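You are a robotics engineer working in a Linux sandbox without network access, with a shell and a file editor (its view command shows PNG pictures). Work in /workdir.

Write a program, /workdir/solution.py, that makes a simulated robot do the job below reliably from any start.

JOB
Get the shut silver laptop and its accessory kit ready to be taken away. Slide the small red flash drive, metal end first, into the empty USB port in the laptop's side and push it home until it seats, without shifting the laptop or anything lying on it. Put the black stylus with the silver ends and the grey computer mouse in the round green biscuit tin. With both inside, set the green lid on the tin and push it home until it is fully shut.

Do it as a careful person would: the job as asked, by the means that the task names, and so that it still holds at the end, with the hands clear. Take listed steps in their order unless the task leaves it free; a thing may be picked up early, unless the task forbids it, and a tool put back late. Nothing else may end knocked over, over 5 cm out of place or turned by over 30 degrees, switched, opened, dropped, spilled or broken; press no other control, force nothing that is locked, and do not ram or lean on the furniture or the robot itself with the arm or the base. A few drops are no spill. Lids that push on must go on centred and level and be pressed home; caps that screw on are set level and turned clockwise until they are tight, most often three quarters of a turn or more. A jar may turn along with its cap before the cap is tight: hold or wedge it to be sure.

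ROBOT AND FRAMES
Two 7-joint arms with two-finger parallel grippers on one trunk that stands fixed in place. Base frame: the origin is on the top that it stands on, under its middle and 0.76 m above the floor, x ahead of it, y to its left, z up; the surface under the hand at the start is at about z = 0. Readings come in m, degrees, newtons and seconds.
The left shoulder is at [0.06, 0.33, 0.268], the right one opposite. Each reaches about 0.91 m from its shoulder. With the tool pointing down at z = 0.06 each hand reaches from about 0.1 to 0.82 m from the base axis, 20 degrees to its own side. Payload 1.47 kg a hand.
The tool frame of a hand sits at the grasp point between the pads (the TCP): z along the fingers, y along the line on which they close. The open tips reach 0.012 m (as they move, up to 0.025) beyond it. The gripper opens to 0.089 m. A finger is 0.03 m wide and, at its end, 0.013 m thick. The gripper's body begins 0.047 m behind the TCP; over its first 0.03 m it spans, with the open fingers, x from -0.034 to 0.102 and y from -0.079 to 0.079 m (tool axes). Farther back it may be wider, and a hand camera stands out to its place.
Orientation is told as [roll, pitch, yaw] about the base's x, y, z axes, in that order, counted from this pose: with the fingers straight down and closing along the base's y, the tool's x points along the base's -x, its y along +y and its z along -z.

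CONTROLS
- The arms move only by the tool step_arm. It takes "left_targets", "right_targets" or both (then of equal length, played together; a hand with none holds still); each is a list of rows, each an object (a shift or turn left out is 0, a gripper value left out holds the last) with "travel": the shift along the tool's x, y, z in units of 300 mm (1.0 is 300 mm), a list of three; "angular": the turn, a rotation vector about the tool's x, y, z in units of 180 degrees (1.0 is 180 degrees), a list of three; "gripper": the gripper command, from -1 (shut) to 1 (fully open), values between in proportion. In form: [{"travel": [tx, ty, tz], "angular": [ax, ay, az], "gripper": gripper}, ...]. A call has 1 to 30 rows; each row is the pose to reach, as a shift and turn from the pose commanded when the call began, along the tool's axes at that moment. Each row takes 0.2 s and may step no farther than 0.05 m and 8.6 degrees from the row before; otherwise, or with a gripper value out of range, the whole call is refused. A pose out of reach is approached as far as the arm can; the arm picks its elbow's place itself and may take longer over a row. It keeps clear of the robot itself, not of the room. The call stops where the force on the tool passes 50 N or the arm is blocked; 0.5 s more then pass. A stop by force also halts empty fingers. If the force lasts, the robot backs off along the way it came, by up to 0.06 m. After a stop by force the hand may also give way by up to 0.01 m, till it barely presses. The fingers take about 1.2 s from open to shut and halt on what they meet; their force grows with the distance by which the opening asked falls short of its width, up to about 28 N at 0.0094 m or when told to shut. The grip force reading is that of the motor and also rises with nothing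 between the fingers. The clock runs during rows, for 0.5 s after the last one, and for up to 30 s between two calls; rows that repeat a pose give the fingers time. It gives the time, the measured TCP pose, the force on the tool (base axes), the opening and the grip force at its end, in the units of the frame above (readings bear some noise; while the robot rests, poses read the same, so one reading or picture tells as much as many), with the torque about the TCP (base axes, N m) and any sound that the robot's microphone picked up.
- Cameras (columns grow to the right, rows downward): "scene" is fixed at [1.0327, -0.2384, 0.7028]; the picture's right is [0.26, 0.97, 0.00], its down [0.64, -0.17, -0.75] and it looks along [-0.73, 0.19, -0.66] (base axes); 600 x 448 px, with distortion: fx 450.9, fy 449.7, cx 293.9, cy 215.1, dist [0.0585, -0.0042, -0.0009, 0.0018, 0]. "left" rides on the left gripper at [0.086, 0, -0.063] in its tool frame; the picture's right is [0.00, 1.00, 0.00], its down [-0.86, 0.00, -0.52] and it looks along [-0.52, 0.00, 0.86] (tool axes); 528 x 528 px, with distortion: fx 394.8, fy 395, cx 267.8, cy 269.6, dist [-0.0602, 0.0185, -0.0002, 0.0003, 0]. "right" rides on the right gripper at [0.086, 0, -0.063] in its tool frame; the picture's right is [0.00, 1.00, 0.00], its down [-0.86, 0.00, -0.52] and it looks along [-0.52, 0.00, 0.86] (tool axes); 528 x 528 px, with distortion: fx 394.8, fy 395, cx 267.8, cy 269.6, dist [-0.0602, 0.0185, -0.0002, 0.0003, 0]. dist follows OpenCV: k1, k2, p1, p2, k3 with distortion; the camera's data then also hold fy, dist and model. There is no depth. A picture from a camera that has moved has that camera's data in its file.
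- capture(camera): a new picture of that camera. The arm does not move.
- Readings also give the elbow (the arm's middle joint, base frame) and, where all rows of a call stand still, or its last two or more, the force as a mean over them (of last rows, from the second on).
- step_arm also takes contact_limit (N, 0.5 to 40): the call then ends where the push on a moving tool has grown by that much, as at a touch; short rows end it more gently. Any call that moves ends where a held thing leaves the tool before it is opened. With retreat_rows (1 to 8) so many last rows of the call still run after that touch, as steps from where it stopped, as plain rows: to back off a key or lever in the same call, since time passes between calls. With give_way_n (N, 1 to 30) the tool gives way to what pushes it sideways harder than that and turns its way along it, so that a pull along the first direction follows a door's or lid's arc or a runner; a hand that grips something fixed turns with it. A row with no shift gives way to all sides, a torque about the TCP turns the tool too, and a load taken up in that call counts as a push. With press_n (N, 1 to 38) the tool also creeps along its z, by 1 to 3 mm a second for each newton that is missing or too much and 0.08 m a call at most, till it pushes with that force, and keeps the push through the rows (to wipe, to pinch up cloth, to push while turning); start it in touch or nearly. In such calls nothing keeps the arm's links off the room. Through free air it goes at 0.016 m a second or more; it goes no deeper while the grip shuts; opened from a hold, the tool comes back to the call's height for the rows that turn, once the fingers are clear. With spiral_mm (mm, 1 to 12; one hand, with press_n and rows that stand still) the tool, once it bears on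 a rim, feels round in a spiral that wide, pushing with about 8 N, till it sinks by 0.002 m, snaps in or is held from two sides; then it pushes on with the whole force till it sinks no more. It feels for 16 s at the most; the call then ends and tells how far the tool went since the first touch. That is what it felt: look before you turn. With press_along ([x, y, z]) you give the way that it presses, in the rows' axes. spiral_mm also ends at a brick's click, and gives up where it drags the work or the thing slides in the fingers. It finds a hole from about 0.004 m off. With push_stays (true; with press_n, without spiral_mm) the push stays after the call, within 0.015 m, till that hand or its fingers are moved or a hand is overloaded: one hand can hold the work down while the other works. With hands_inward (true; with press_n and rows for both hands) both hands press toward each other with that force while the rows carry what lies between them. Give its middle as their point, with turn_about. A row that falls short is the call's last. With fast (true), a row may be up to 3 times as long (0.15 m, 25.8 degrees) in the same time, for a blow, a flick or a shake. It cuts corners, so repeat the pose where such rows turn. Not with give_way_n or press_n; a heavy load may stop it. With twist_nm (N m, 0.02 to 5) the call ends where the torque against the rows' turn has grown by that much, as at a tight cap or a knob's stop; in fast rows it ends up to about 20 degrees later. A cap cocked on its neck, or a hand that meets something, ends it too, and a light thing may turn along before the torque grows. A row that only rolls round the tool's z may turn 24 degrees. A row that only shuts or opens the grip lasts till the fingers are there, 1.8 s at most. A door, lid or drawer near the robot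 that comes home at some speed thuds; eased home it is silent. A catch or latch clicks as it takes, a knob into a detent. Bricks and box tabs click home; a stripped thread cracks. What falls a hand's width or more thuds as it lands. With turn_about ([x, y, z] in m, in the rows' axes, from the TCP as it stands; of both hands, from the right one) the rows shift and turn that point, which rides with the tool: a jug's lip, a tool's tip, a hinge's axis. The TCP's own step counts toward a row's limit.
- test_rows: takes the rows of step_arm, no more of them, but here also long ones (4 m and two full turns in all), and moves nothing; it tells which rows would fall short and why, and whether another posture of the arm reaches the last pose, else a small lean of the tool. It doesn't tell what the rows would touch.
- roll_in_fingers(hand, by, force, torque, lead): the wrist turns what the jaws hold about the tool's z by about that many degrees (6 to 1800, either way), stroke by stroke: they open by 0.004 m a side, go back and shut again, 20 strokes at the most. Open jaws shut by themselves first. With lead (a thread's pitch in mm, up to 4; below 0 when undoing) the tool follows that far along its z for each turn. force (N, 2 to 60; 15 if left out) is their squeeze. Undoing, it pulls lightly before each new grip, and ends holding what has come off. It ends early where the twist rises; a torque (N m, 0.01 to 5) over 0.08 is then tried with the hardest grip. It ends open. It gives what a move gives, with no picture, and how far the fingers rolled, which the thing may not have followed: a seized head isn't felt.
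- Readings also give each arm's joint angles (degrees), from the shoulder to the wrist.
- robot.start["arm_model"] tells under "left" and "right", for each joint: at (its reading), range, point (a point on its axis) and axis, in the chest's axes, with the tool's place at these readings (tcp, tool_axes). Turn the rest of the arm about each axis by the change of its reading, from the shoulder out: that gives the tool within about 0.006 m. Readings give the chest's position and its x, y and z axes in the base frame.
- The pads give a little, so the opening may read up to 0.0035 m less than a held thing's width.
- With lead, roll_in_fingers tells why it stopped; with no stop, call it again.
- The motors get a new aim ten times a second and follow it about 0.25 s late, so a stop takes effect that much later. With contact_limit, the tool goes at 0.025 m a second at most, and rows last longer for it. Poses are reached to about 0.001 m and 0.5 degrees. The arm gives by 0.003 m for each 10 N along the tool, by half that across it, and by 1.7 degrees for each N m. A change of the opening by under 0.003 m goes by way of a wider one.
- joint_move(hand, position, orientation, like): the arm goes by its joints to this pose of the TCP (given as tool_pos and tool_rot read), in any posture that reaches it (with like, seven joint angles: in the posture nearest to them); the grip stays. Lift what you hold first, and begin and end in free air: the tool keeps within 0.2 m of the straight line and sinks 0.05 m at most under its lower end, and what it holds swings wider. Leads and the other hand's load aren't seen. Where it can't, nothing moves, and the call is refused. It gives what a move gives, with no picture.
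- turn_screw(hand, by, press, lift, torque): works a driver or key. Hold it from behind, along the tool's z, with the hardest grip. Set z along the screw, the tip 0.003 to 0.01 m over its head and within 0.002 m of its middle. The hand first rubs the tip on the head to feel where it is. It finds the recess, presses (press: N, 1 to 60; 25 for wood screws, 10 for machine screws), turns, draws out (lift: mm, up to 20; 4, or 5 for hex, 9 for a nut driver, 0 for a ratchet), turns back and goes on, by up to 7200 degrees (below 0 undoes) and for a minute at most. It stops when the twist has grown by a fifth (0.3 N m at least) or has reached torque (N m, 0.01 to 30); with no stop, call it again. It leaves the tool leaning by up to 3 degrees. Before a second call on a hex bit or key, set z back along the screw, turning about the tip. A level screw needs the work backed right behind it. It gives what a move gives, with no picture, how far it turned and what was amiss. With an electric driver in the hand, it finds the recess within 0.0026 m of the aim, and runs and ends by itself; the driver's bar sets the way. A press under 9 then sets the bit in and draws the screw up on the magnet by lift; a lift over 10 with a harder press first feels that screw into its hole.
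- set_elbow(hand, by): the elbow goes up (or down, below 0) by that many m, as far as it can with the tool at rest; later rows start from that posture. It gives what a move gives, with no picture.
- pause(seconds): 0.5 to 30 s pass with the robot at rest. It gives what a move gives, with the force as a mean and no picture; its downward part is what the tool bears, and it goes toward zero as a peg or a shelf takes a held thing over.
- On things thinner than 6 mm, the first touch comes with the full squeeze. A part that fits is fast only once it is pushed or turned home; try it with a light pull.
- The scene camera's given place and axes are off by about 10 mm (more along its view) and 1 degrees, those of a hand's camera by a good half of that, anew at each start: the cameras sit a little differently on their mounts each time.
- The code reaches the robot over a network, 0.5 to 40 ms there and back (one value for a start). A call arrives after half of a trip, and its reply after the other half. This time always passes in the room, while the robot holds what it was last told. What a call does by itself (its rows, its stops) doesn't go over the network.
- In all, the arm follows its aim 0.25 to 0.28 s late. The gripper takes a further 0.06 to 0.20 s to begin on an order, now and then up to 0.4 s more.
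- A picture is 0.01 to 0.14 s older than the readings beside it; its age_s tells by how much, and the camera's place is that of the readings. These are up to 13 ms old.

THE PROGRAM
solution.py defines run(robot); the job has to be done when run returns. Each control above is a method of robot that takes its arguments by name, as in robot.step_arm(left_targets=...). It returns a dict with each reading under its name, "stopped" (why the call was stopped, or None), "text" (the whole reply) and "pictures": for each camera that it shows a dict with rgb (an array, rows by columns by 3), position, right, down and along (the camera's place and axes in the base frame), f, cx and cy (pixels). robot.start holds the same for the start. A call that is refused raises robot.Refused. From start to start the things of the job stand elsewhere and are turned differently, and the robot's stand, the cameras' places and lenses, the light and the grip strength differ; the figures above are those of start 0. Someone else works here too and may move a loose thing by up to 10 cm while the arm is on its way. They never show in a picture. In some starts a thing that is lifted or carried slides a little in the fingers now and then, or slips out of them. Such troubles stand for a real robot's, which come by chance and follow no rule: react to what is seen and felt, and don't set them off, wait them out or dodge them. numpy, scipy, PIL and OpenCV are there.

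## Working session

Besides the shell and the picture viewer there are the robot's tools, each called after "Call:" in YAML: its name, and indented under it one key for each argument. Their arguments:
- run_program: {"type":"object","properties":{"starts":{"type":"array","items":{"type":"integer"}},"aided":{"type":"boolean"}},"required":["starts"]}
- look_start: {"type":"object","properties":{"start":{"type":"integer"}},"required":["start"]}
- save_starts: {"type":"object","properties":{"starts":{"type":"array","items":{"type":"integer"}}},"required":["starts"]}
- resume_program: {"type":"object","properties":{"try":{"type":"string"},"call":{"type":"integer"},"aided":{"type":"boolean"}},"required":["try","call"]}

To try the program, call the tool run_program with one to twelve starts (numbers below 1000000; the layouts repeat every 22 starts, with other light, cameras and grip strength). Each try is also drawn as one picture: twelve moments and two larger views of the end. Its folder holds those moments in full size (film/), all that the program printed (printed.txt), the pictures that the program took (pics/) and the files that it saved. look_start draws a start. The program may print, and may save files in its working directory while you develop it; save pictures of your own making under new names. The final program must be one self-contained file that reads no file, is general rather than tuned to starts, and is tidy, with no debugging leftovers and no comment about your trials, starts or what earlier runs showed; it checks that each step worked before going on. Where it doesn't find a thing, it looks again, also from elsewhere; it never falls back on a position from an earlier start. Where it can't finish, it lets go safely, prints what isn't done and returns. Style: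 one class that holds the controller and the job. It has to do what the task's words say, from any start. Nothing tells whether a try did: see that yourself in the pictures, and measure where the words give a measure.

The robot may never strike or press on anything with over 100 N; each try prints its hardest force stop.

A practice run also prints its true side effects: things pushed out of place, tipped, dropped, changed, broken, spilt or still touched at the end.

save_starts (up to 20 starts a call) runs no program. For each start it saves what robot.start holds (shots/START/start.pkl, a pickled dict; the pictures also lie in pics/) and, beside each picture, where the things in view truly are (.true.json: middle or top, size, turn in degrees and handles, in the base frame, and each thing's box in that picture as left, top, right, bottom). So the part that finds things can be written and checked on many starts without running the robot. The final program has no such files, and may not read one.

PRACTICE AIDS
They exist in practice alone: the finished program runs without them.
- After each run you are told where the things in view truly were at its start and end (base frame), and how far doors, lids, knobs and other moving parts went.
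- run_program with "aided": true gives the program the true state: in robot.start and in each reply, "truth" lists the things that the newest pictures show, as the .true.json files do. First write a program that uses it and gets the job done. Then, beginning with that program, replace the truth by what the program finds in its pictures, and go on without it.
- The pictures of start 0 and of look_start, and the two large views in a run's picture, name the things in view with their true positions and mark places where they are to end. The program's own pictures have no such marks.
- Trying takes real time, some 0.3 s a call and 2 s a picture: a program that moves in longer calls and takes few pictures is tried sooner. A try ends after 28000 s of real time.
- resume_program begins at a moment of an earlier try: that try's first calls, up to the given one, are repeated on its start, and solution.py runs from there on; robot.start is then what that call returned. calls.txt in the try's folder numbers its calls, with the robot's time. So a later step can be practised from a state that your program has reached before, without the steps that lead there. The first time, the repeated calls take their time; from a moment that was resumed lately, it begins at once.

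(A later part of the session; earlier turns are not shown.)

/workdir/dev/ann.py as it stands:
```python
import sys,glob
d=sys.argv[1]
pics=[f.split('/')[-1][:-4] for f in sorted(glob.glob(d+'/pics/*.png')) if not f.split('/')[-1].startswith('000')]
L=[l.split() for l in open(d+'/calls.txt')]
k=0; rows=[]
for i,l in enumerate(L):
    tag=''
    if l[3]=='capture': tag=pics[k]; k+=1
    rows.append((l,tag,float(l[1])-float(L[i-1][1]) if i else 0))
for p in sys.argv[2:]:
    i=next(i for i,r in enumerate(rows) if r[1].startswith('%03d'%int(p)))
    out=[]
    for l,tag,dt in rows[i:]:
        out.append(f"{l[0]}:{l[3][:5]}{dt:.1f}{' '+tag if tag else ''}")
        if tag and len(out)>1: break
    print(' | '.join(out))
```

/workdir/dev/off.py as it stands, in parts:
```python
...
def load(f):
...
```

View /workdir/dev/m.png

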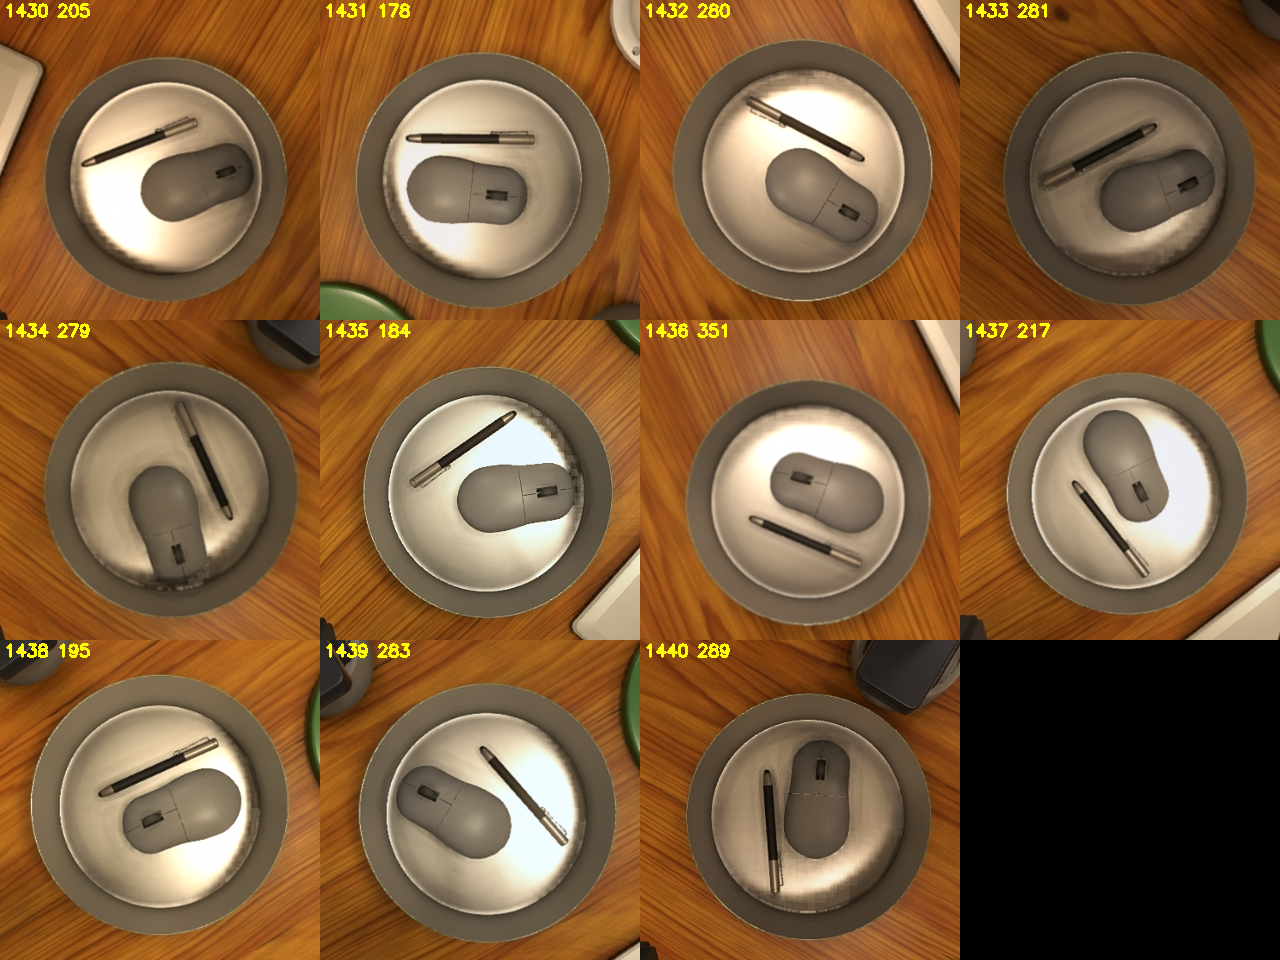

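View /workdir/dev/m2.png

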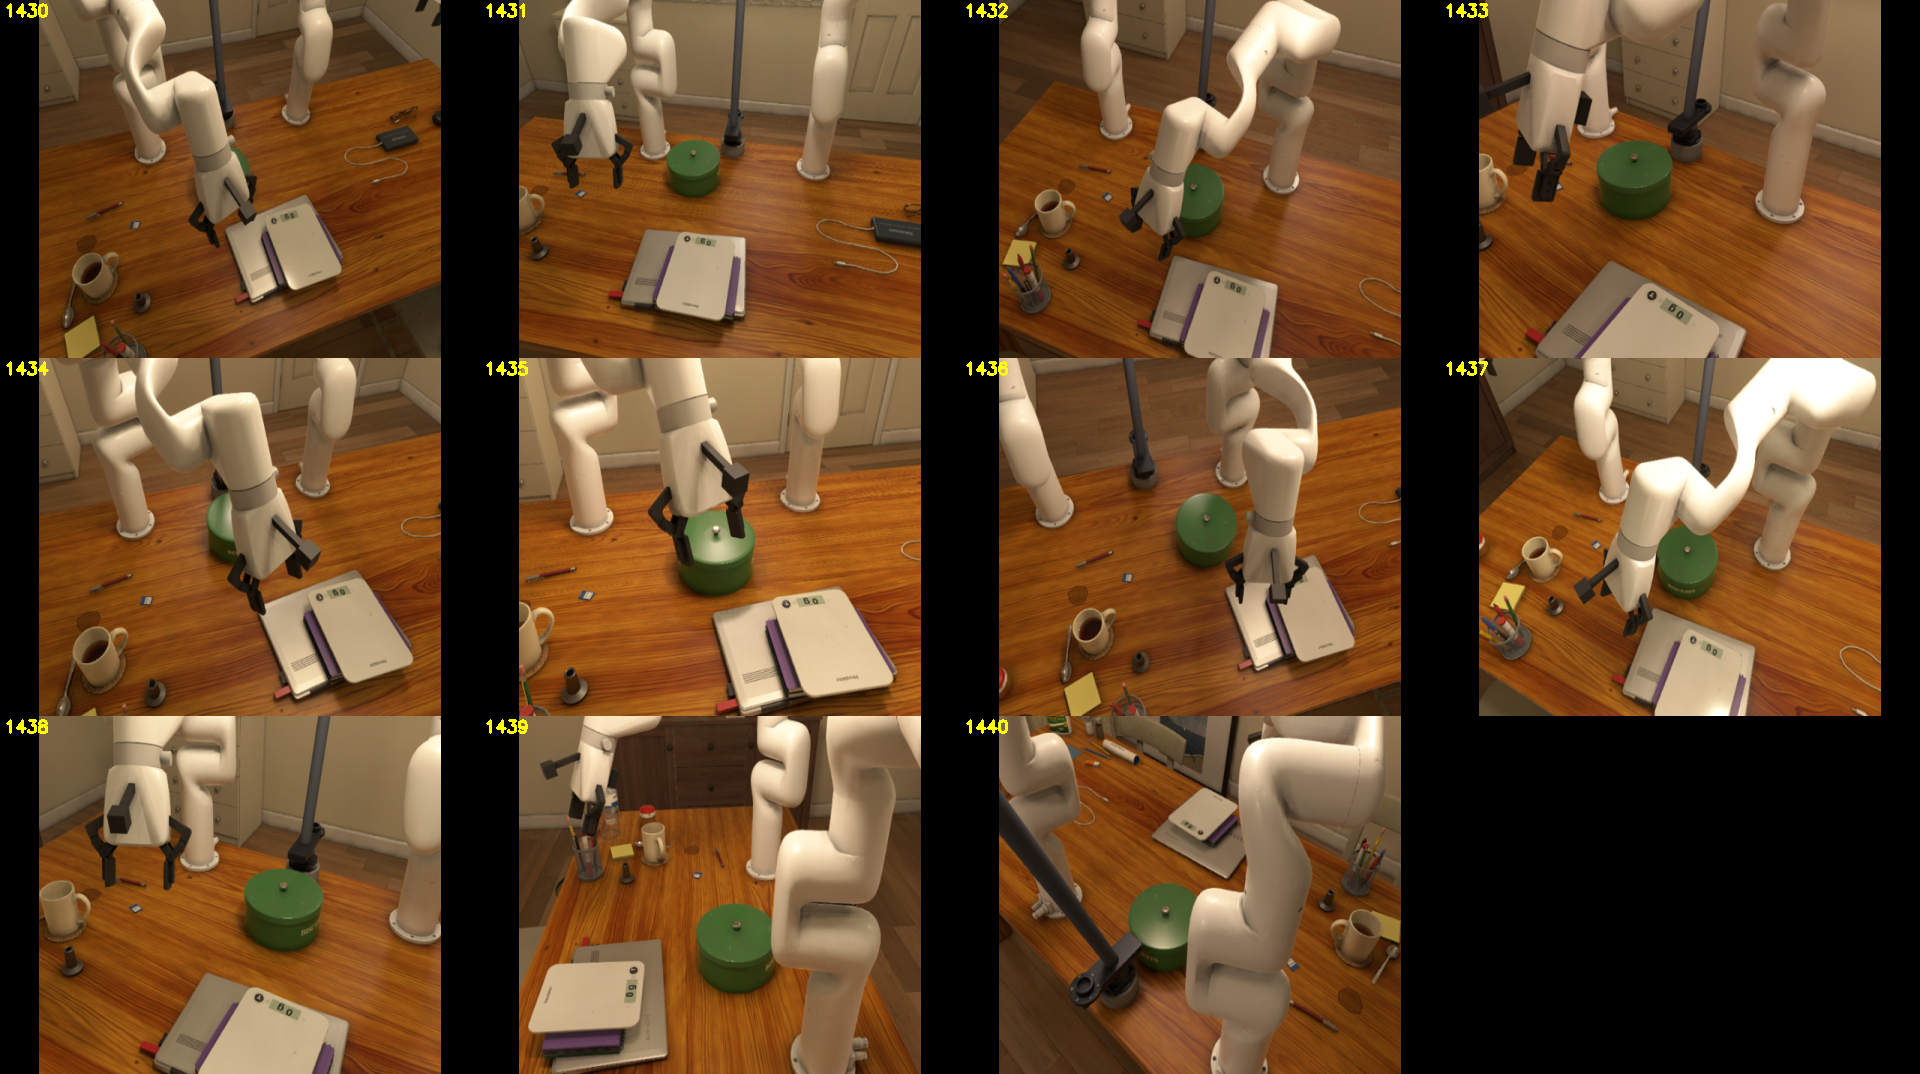

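```bash
cd /workdir; cat > dev/e61.py <<'E'
import glob,cv2,numpy as np
sets=[('086_start1419',[183,199,223,228]),('086_start1420',[145,153,220,228]),('088_start1433',[172,198,215,227]),('088_start1436',[180,195,218,230]),
      ('088_start1434',[139,147,151,227]),('088_start1439',[178,188,252,262]),('088_start1440',[177,193,198,258])]
rows=[]
for d,ns in sets:
    ims=[]
    for n in ns:
        f=glob.glob(f'runs/{d}/pics/{n:03d}_*.png')[0]
        im=cv2.resize(cv2.imread(f),(250,250),interpolation=cv2.INTER_AREA); cv2.putText(im,d[-4:]+' '+f.split('/')[-1][:5],(4,16),0,0.5,(0,255,255),2); ims.append(im)
    rows.append(np.hstack(ims))
rows.append(np.zeros_like(rows[0]))
cv2.imwrite('dev/s_all.png',np.vstack([np.hstack(rows[i:i+2]) for i in range(0,8,2)]))
E
python3 dev/e61.py
python3 dev/ann.py runs/086_start1419 199; python3 dev/ann.py runs/088_start1433 198; python3 dev/ann.py runs/088_start1436 195 289; python3 dev/ann.py runs/088_start1432 220;  python3 dev/ann.py runs/088_start1434 147 151 223 227; python3 dev/ann.py runs/088_start1440 193 198; python3 dev/ann.py runs/088_start1439 188;  python3 dev/ann.py runs/086_start1420 153
echo drive; for p in "086_start1419 94" "086_start1421 94" "086_start1424 96" "086_start1425 94" "088_start1430 92" "088_start1432 90" "088_start1433 91" "088_start1434 95" "088_start1436 93" "088_start1437 91" "088_start1439 95" "088_start1440 95"; do set -- $p; python3 dev/ann.py runs/$1 $2; done
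```

```text
170:captu0.0 199_left | 171:step_1.9 | 172:test_0.0 | 173:step_3.9 | 174:step_1.6 | 175:step_1.3 | 176:joint3.8 | 177:joint3.0 | 178:test_0.0 | 179:step_1.7 | 180:pause1.0 | 181:captu0.0 211_right
170:captu0.0 198_right | 171:step_1.9 | 172:test_0.1 | 173:step_1.9 | 174:step_1.5 | 175:step_1.4 | 176:joint3.8 | 177:joint3.7 | 178:step_1.3 | 179:pause1.0 | 180:captu0.0 209_left
167:captu0.0 195_left | 168:step_2.1 | 169:test_0.1 | 170:step_2.2 | 171:step_1.5 | 172:step_1.5 | 173:step_1.2 | 174:joint4.2 | 175:joint3.6 | 176:test_0.0 | 177:step_1.5 | 178:pause1.0 | 179:captu0.1 209_right
254:captu0.0 289_left | 255:step_4.3 | 256:step_1.7 | 257:step_1.9 | 258:test_0.1 | 259:step_1.9 | 260:step_1.6 | 261:step_1.3 | 262:joint2.1 | 263:joint3.0 | 264:pause1.0 | 265:captu0.0 301_right
190:captu0.0 220_left | 191:step_4.3 | 192:step_1.9 | 193:step_1.8 | 194:test_0.0 | 195:step_2.2 | 196:step_1.5 | 197:step_1.4 | 198:joint2.0 | 199:joint3.0 | 200:pause1.0 | 201:captu0.0 232_right
123:captu0.0 147_left | 124:step_5.0 | 125:step_1.4 | 126:pause1.0 | 127:captu0.0 151_left
127:captu0.0 151_left | 128:step_1.9 | 129:step_2.0 | 130:step_2.1 | 131:step_3.1 | 132:joint3.5 | 133:joint2.9 | 134:pause1.0 | 135:captu0.0 161_right
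192:captu0.0 223_left | 193:step_5.0 | 194:step_1.5 | 195:pause1.0 | 196:captu0.0 227_left
196:captu0.0 227_left | 197:step_1.9 | 198:test_0.4 | 199:step_2.7 | 200:step_0.8 | 201:pause1.0 | 202:captu0.0 234_left
165:captu0.0 193_left | 166:step_5.0 | 167:step_2.0 | 168:pause1.1 | 169:captu0.0 198_left
169:captu0.0 198_left | 170:step_2.9 | 171:step_2.2 | 172:step_2.2 | 173:joint4.7 | 174:joint3.0 | 175:pause1.0 | 176:captu0.0 206_right
160:captu0.0 188_right | 161:step_5.0 | 162:step_1.8 | 163:step_2.3 | 164:step_2.7 | 165:step_2.3 | 166:joint3.7 | 167:joint3.0 | 168:pause1.0 | 169:captu0.0 198_left
128:captu0.0 153_right | 129:step_5.2 | 130:step_2.0 | 131:step_2.3 | 132:step_2.8 | 133:step_2.3 | 134:joint2.3 | 135:joint3.0 | 136:pause1.0 | 137:captu0.0 164_left
drive
77:captu0.0 094_left | 78:step_1.5 | 79:step_0.9 | 80:step_1.6 | 81:step_2.3 | 82:joint1.9 | 83:step_2.0 | 84:pause1.0 | 85:captu0.0 104_left
77:captu0.1 094_left | 78:step_1.1 | 79:step_1.5 | 80:step_2.3 | 81:joint2.2 | 82:step_1.9 | 83:pause1.0 | 84:captu0.0 102_left
78:captu0.0 096_right | 79:step_1.0 | 80:step_1.4 | 81:step_2.2 | 82:joint2.8 | 83:step_2.1 | 84:pause1.0 | 85:captu0.1 104_right
77:captu0.0 094_left | 78:step_1.7 | 79:step_1.5 | 80:step_2.3 | 81:joint1.9 | 82:step_2.3 | 83:pause1.0 | 84:captu0.0 102_left
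76:captu0.0 092_right | 77:step_1.4 | 78:step_1.5 | 79:step_2.5 | 80:joint2.7 | 81:step_1.9 | 82:pause1.0 | 83:captu0.0 100_right
75:captu0.0 090_left | 76:step_1.3 | 77:step_1.6 | 78:step_2.5 | 79:joint2.0 | 80:step_2.0 | 81:pause1.0 | 82:captu0.0 098_left
75:captu0.0 091_left | 76:step_1.7 | 77:step_1.5 | 78:step_2.5 | 79:joint2.0 | 80:step_2.1 | 81:pause1.1 | 82:captu0.0 099_left
78:captu0.1 095_right | 79:step_1.1 | 80:step_1.6 | 81:step_2.2 | 82:joint2.8 | 83:step_2.1 | 84:pause1.0 | 85:captu0.0 103_right
77:captu0.0 093_left | 78:step_1.6 | 79:step_1.6 | 80:step_2.5 | 81:joint2.0 | 82:step_2.1 | 83:pause1.0 | 84:captu0.0 101_left
75:captu0.0 091_left | 76:step_1.6 | 77:step_1.3 | 78:step_2.5 | 79:joint4.0 | 80:joint3.6 | 81:pause1.0 | 82:captu0.0 100_right
78:captu0.0 095_right | 79:step_1.5 | 80:step_1.5 | 81:step_2.3 | 82:joint2.7 | 83:step_2.2 | 84:pause1.0 | 85:captu0.0 103_right
78:captu0.0 095_right | 79:step_1.4 | 80:step_1.5 | 81:step_2.3 | 82:joint2.8 | 83:step_2.1 | 84:pause1.0 | 85:captu0.0 103_right
```

View /workdir/dev/s_all.png

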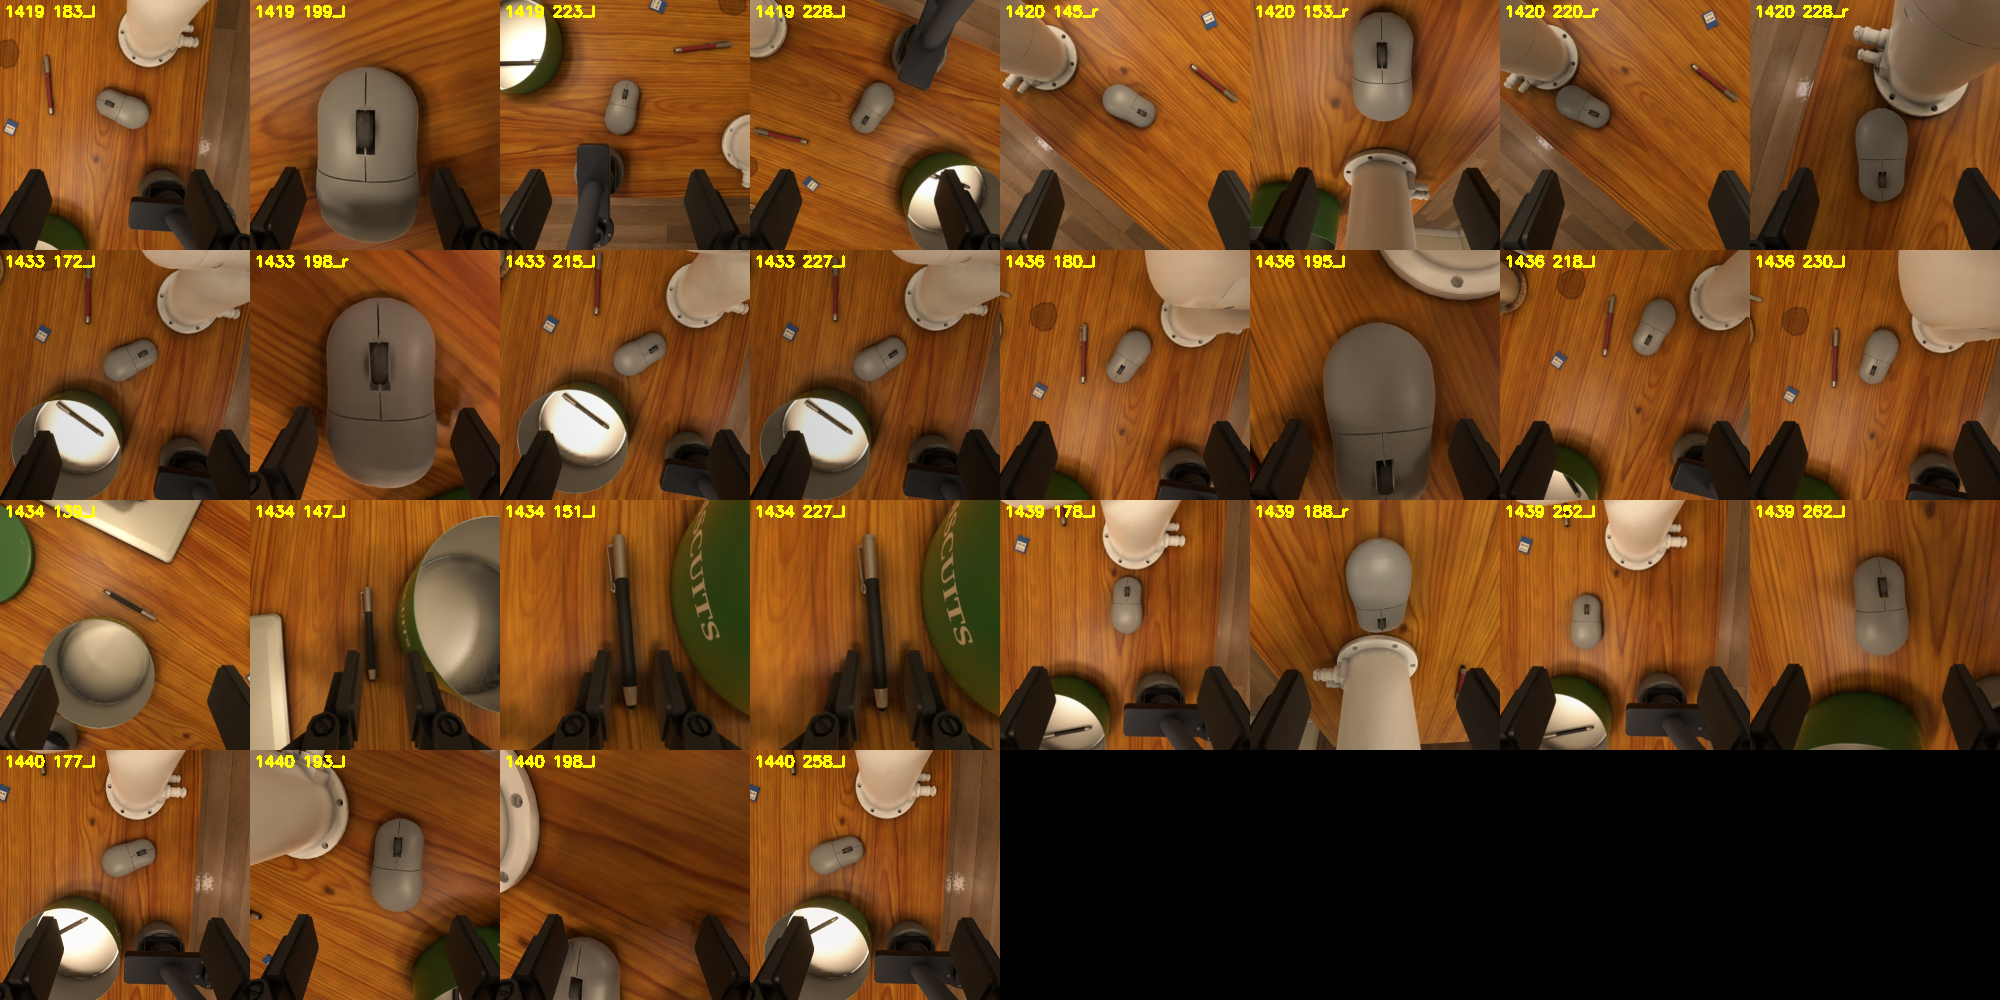

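```bash
cd /workdir; cat > dev/e62.py <<'E'
import glob,cv2,numpy as np,json
tiles=[]
for d in sorted(glob.glob('runs/086_*'))+sorted(glob.glob('runs/088_*')):
    fs=[f for f in sorted(glob.glob(d+'/pics/*.png')) if not f.split('/')[-1].startswith('000')][14:]
    z=[json.load(open(f[:-3]+'json'))['position'] for f in fs]
    k=next(i for i in range(2,len(fs)) if z[i][2]<0.11 and z[i-1][2]<0.11 and z[i-2][2]<0.11)
    regrip=z[k+1][2]>0.3 and abs(z[k+1][0]-z[k][0])<0.015 and abs(abs(z[k+1][1]-z[k][1])-0.087)<0.012
    out=[]
    for f in (fs[k-1],fs[k]):
        im=cv2.imread(f).astype(float)+3
        red=(np.log(im[...,0]/im[...,1])-np.log(im[...,1]/im[...,2])>0.95)&(im[...,0]/im[...,1]>0.6)
        red=cv2.morphologyEx(red.astype(np.uint8),cv2.MORPH_OPEN,np.ones((5,5),np.uint8))[200:,235:300]
        prof=red.mean(axis=1); out.append(200+int(np.argmax(prof>0.5)))
    print(d[-4:],'regrip' if regrip else '      ',out,out[1]-out[0])
    t=np.hstack([cv2.imread(f)[250:470,218:318] for f in (fs[k-1],fs[k])]).copy(); cv2.putText(t,d[-4:]+(' R' if regrip else ''),(4,16),0,0.5,(0,255,255),2); t[:,-2:]=255; tiles.append(t)
while len(tiles)%8: tiles.append(np.zeros_like(tiles[0]))
cv2.imwrite('dev/s_all.png',np.vstack([np.hstack(tiles[i:i+8]) for i in range(0,len(tiles),8)]))
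E
python3 dev/e62.py
```

```text
1419 regrip [200, 200] 0
1420        [200, 200] 0
1421 regrip [200, 200] 0
1422        [200, 200] 0
1423        [200, 200] 0
1424 regrip [200, 200] 0
1425 regrip [200, 200] 0
1426        [200, 200] 0
1427        [200, 200] 0
1428        [200, 200] 0
1429        [200, 200] 0
1430 regrip [200, 200] 0
1431        [200, 200] 0
1432 regrip [200, 200] 0
1433 regrip [200, 200] 0
1434 regrip [200, 387] 187
1435        [200, 200] 0
1436 regrip [200, 200] 0
1437 regrip [200, 200] 0
1438        [200, 200] 0
1439 regrip [200, 200] 0
1440 regrip [200, 417] 217
```

View /workdir/dev/s_all.png

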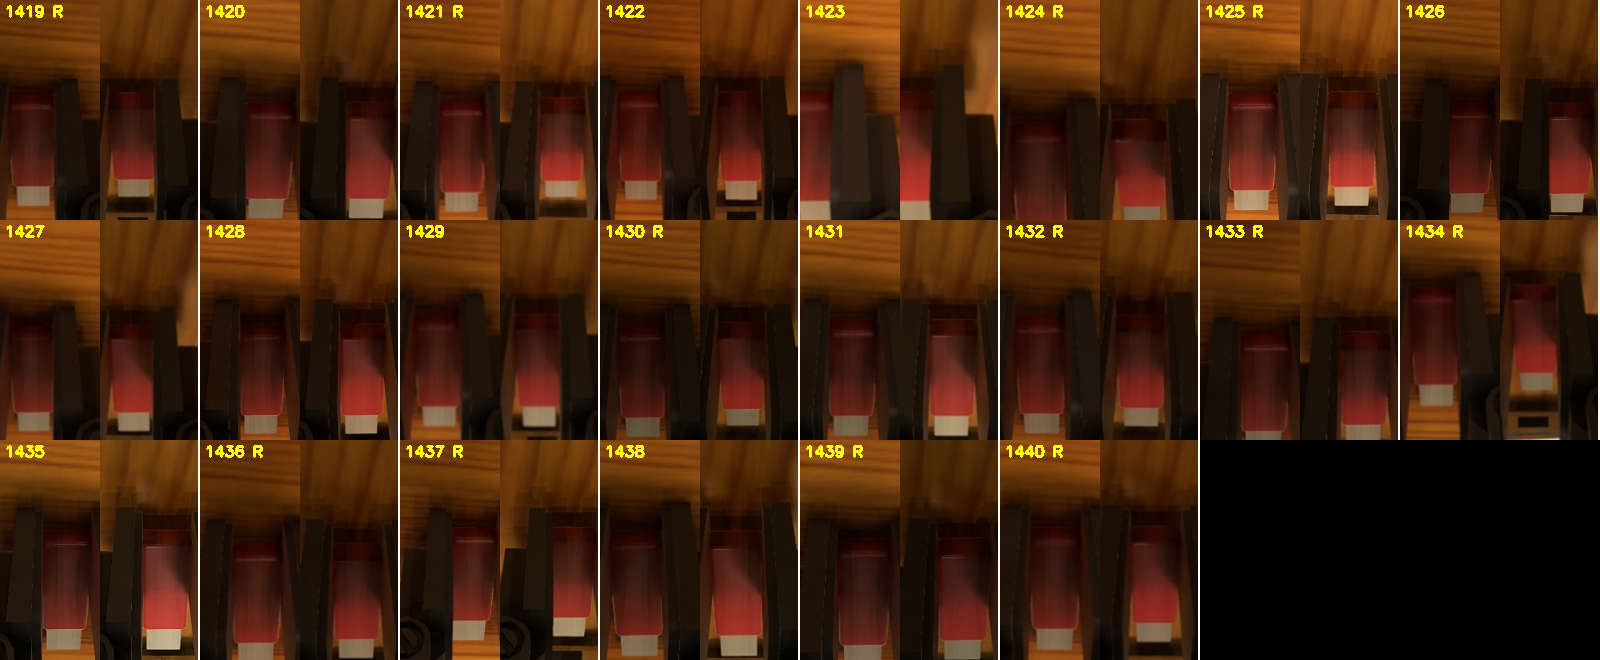

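```bash
cd /workdir; cmp solution.py runs/088_start1440/solution.py && cmp solution.py runs/086_start1419/solution.py && echo "same file as in the last 22 tries"; grep -n -E 'open\(|truth|pickle|imwrite|imread|self\.log' solution.py; grep -c '^class ' solution.py
```

```text
same file as in the last 22 tries
1
```

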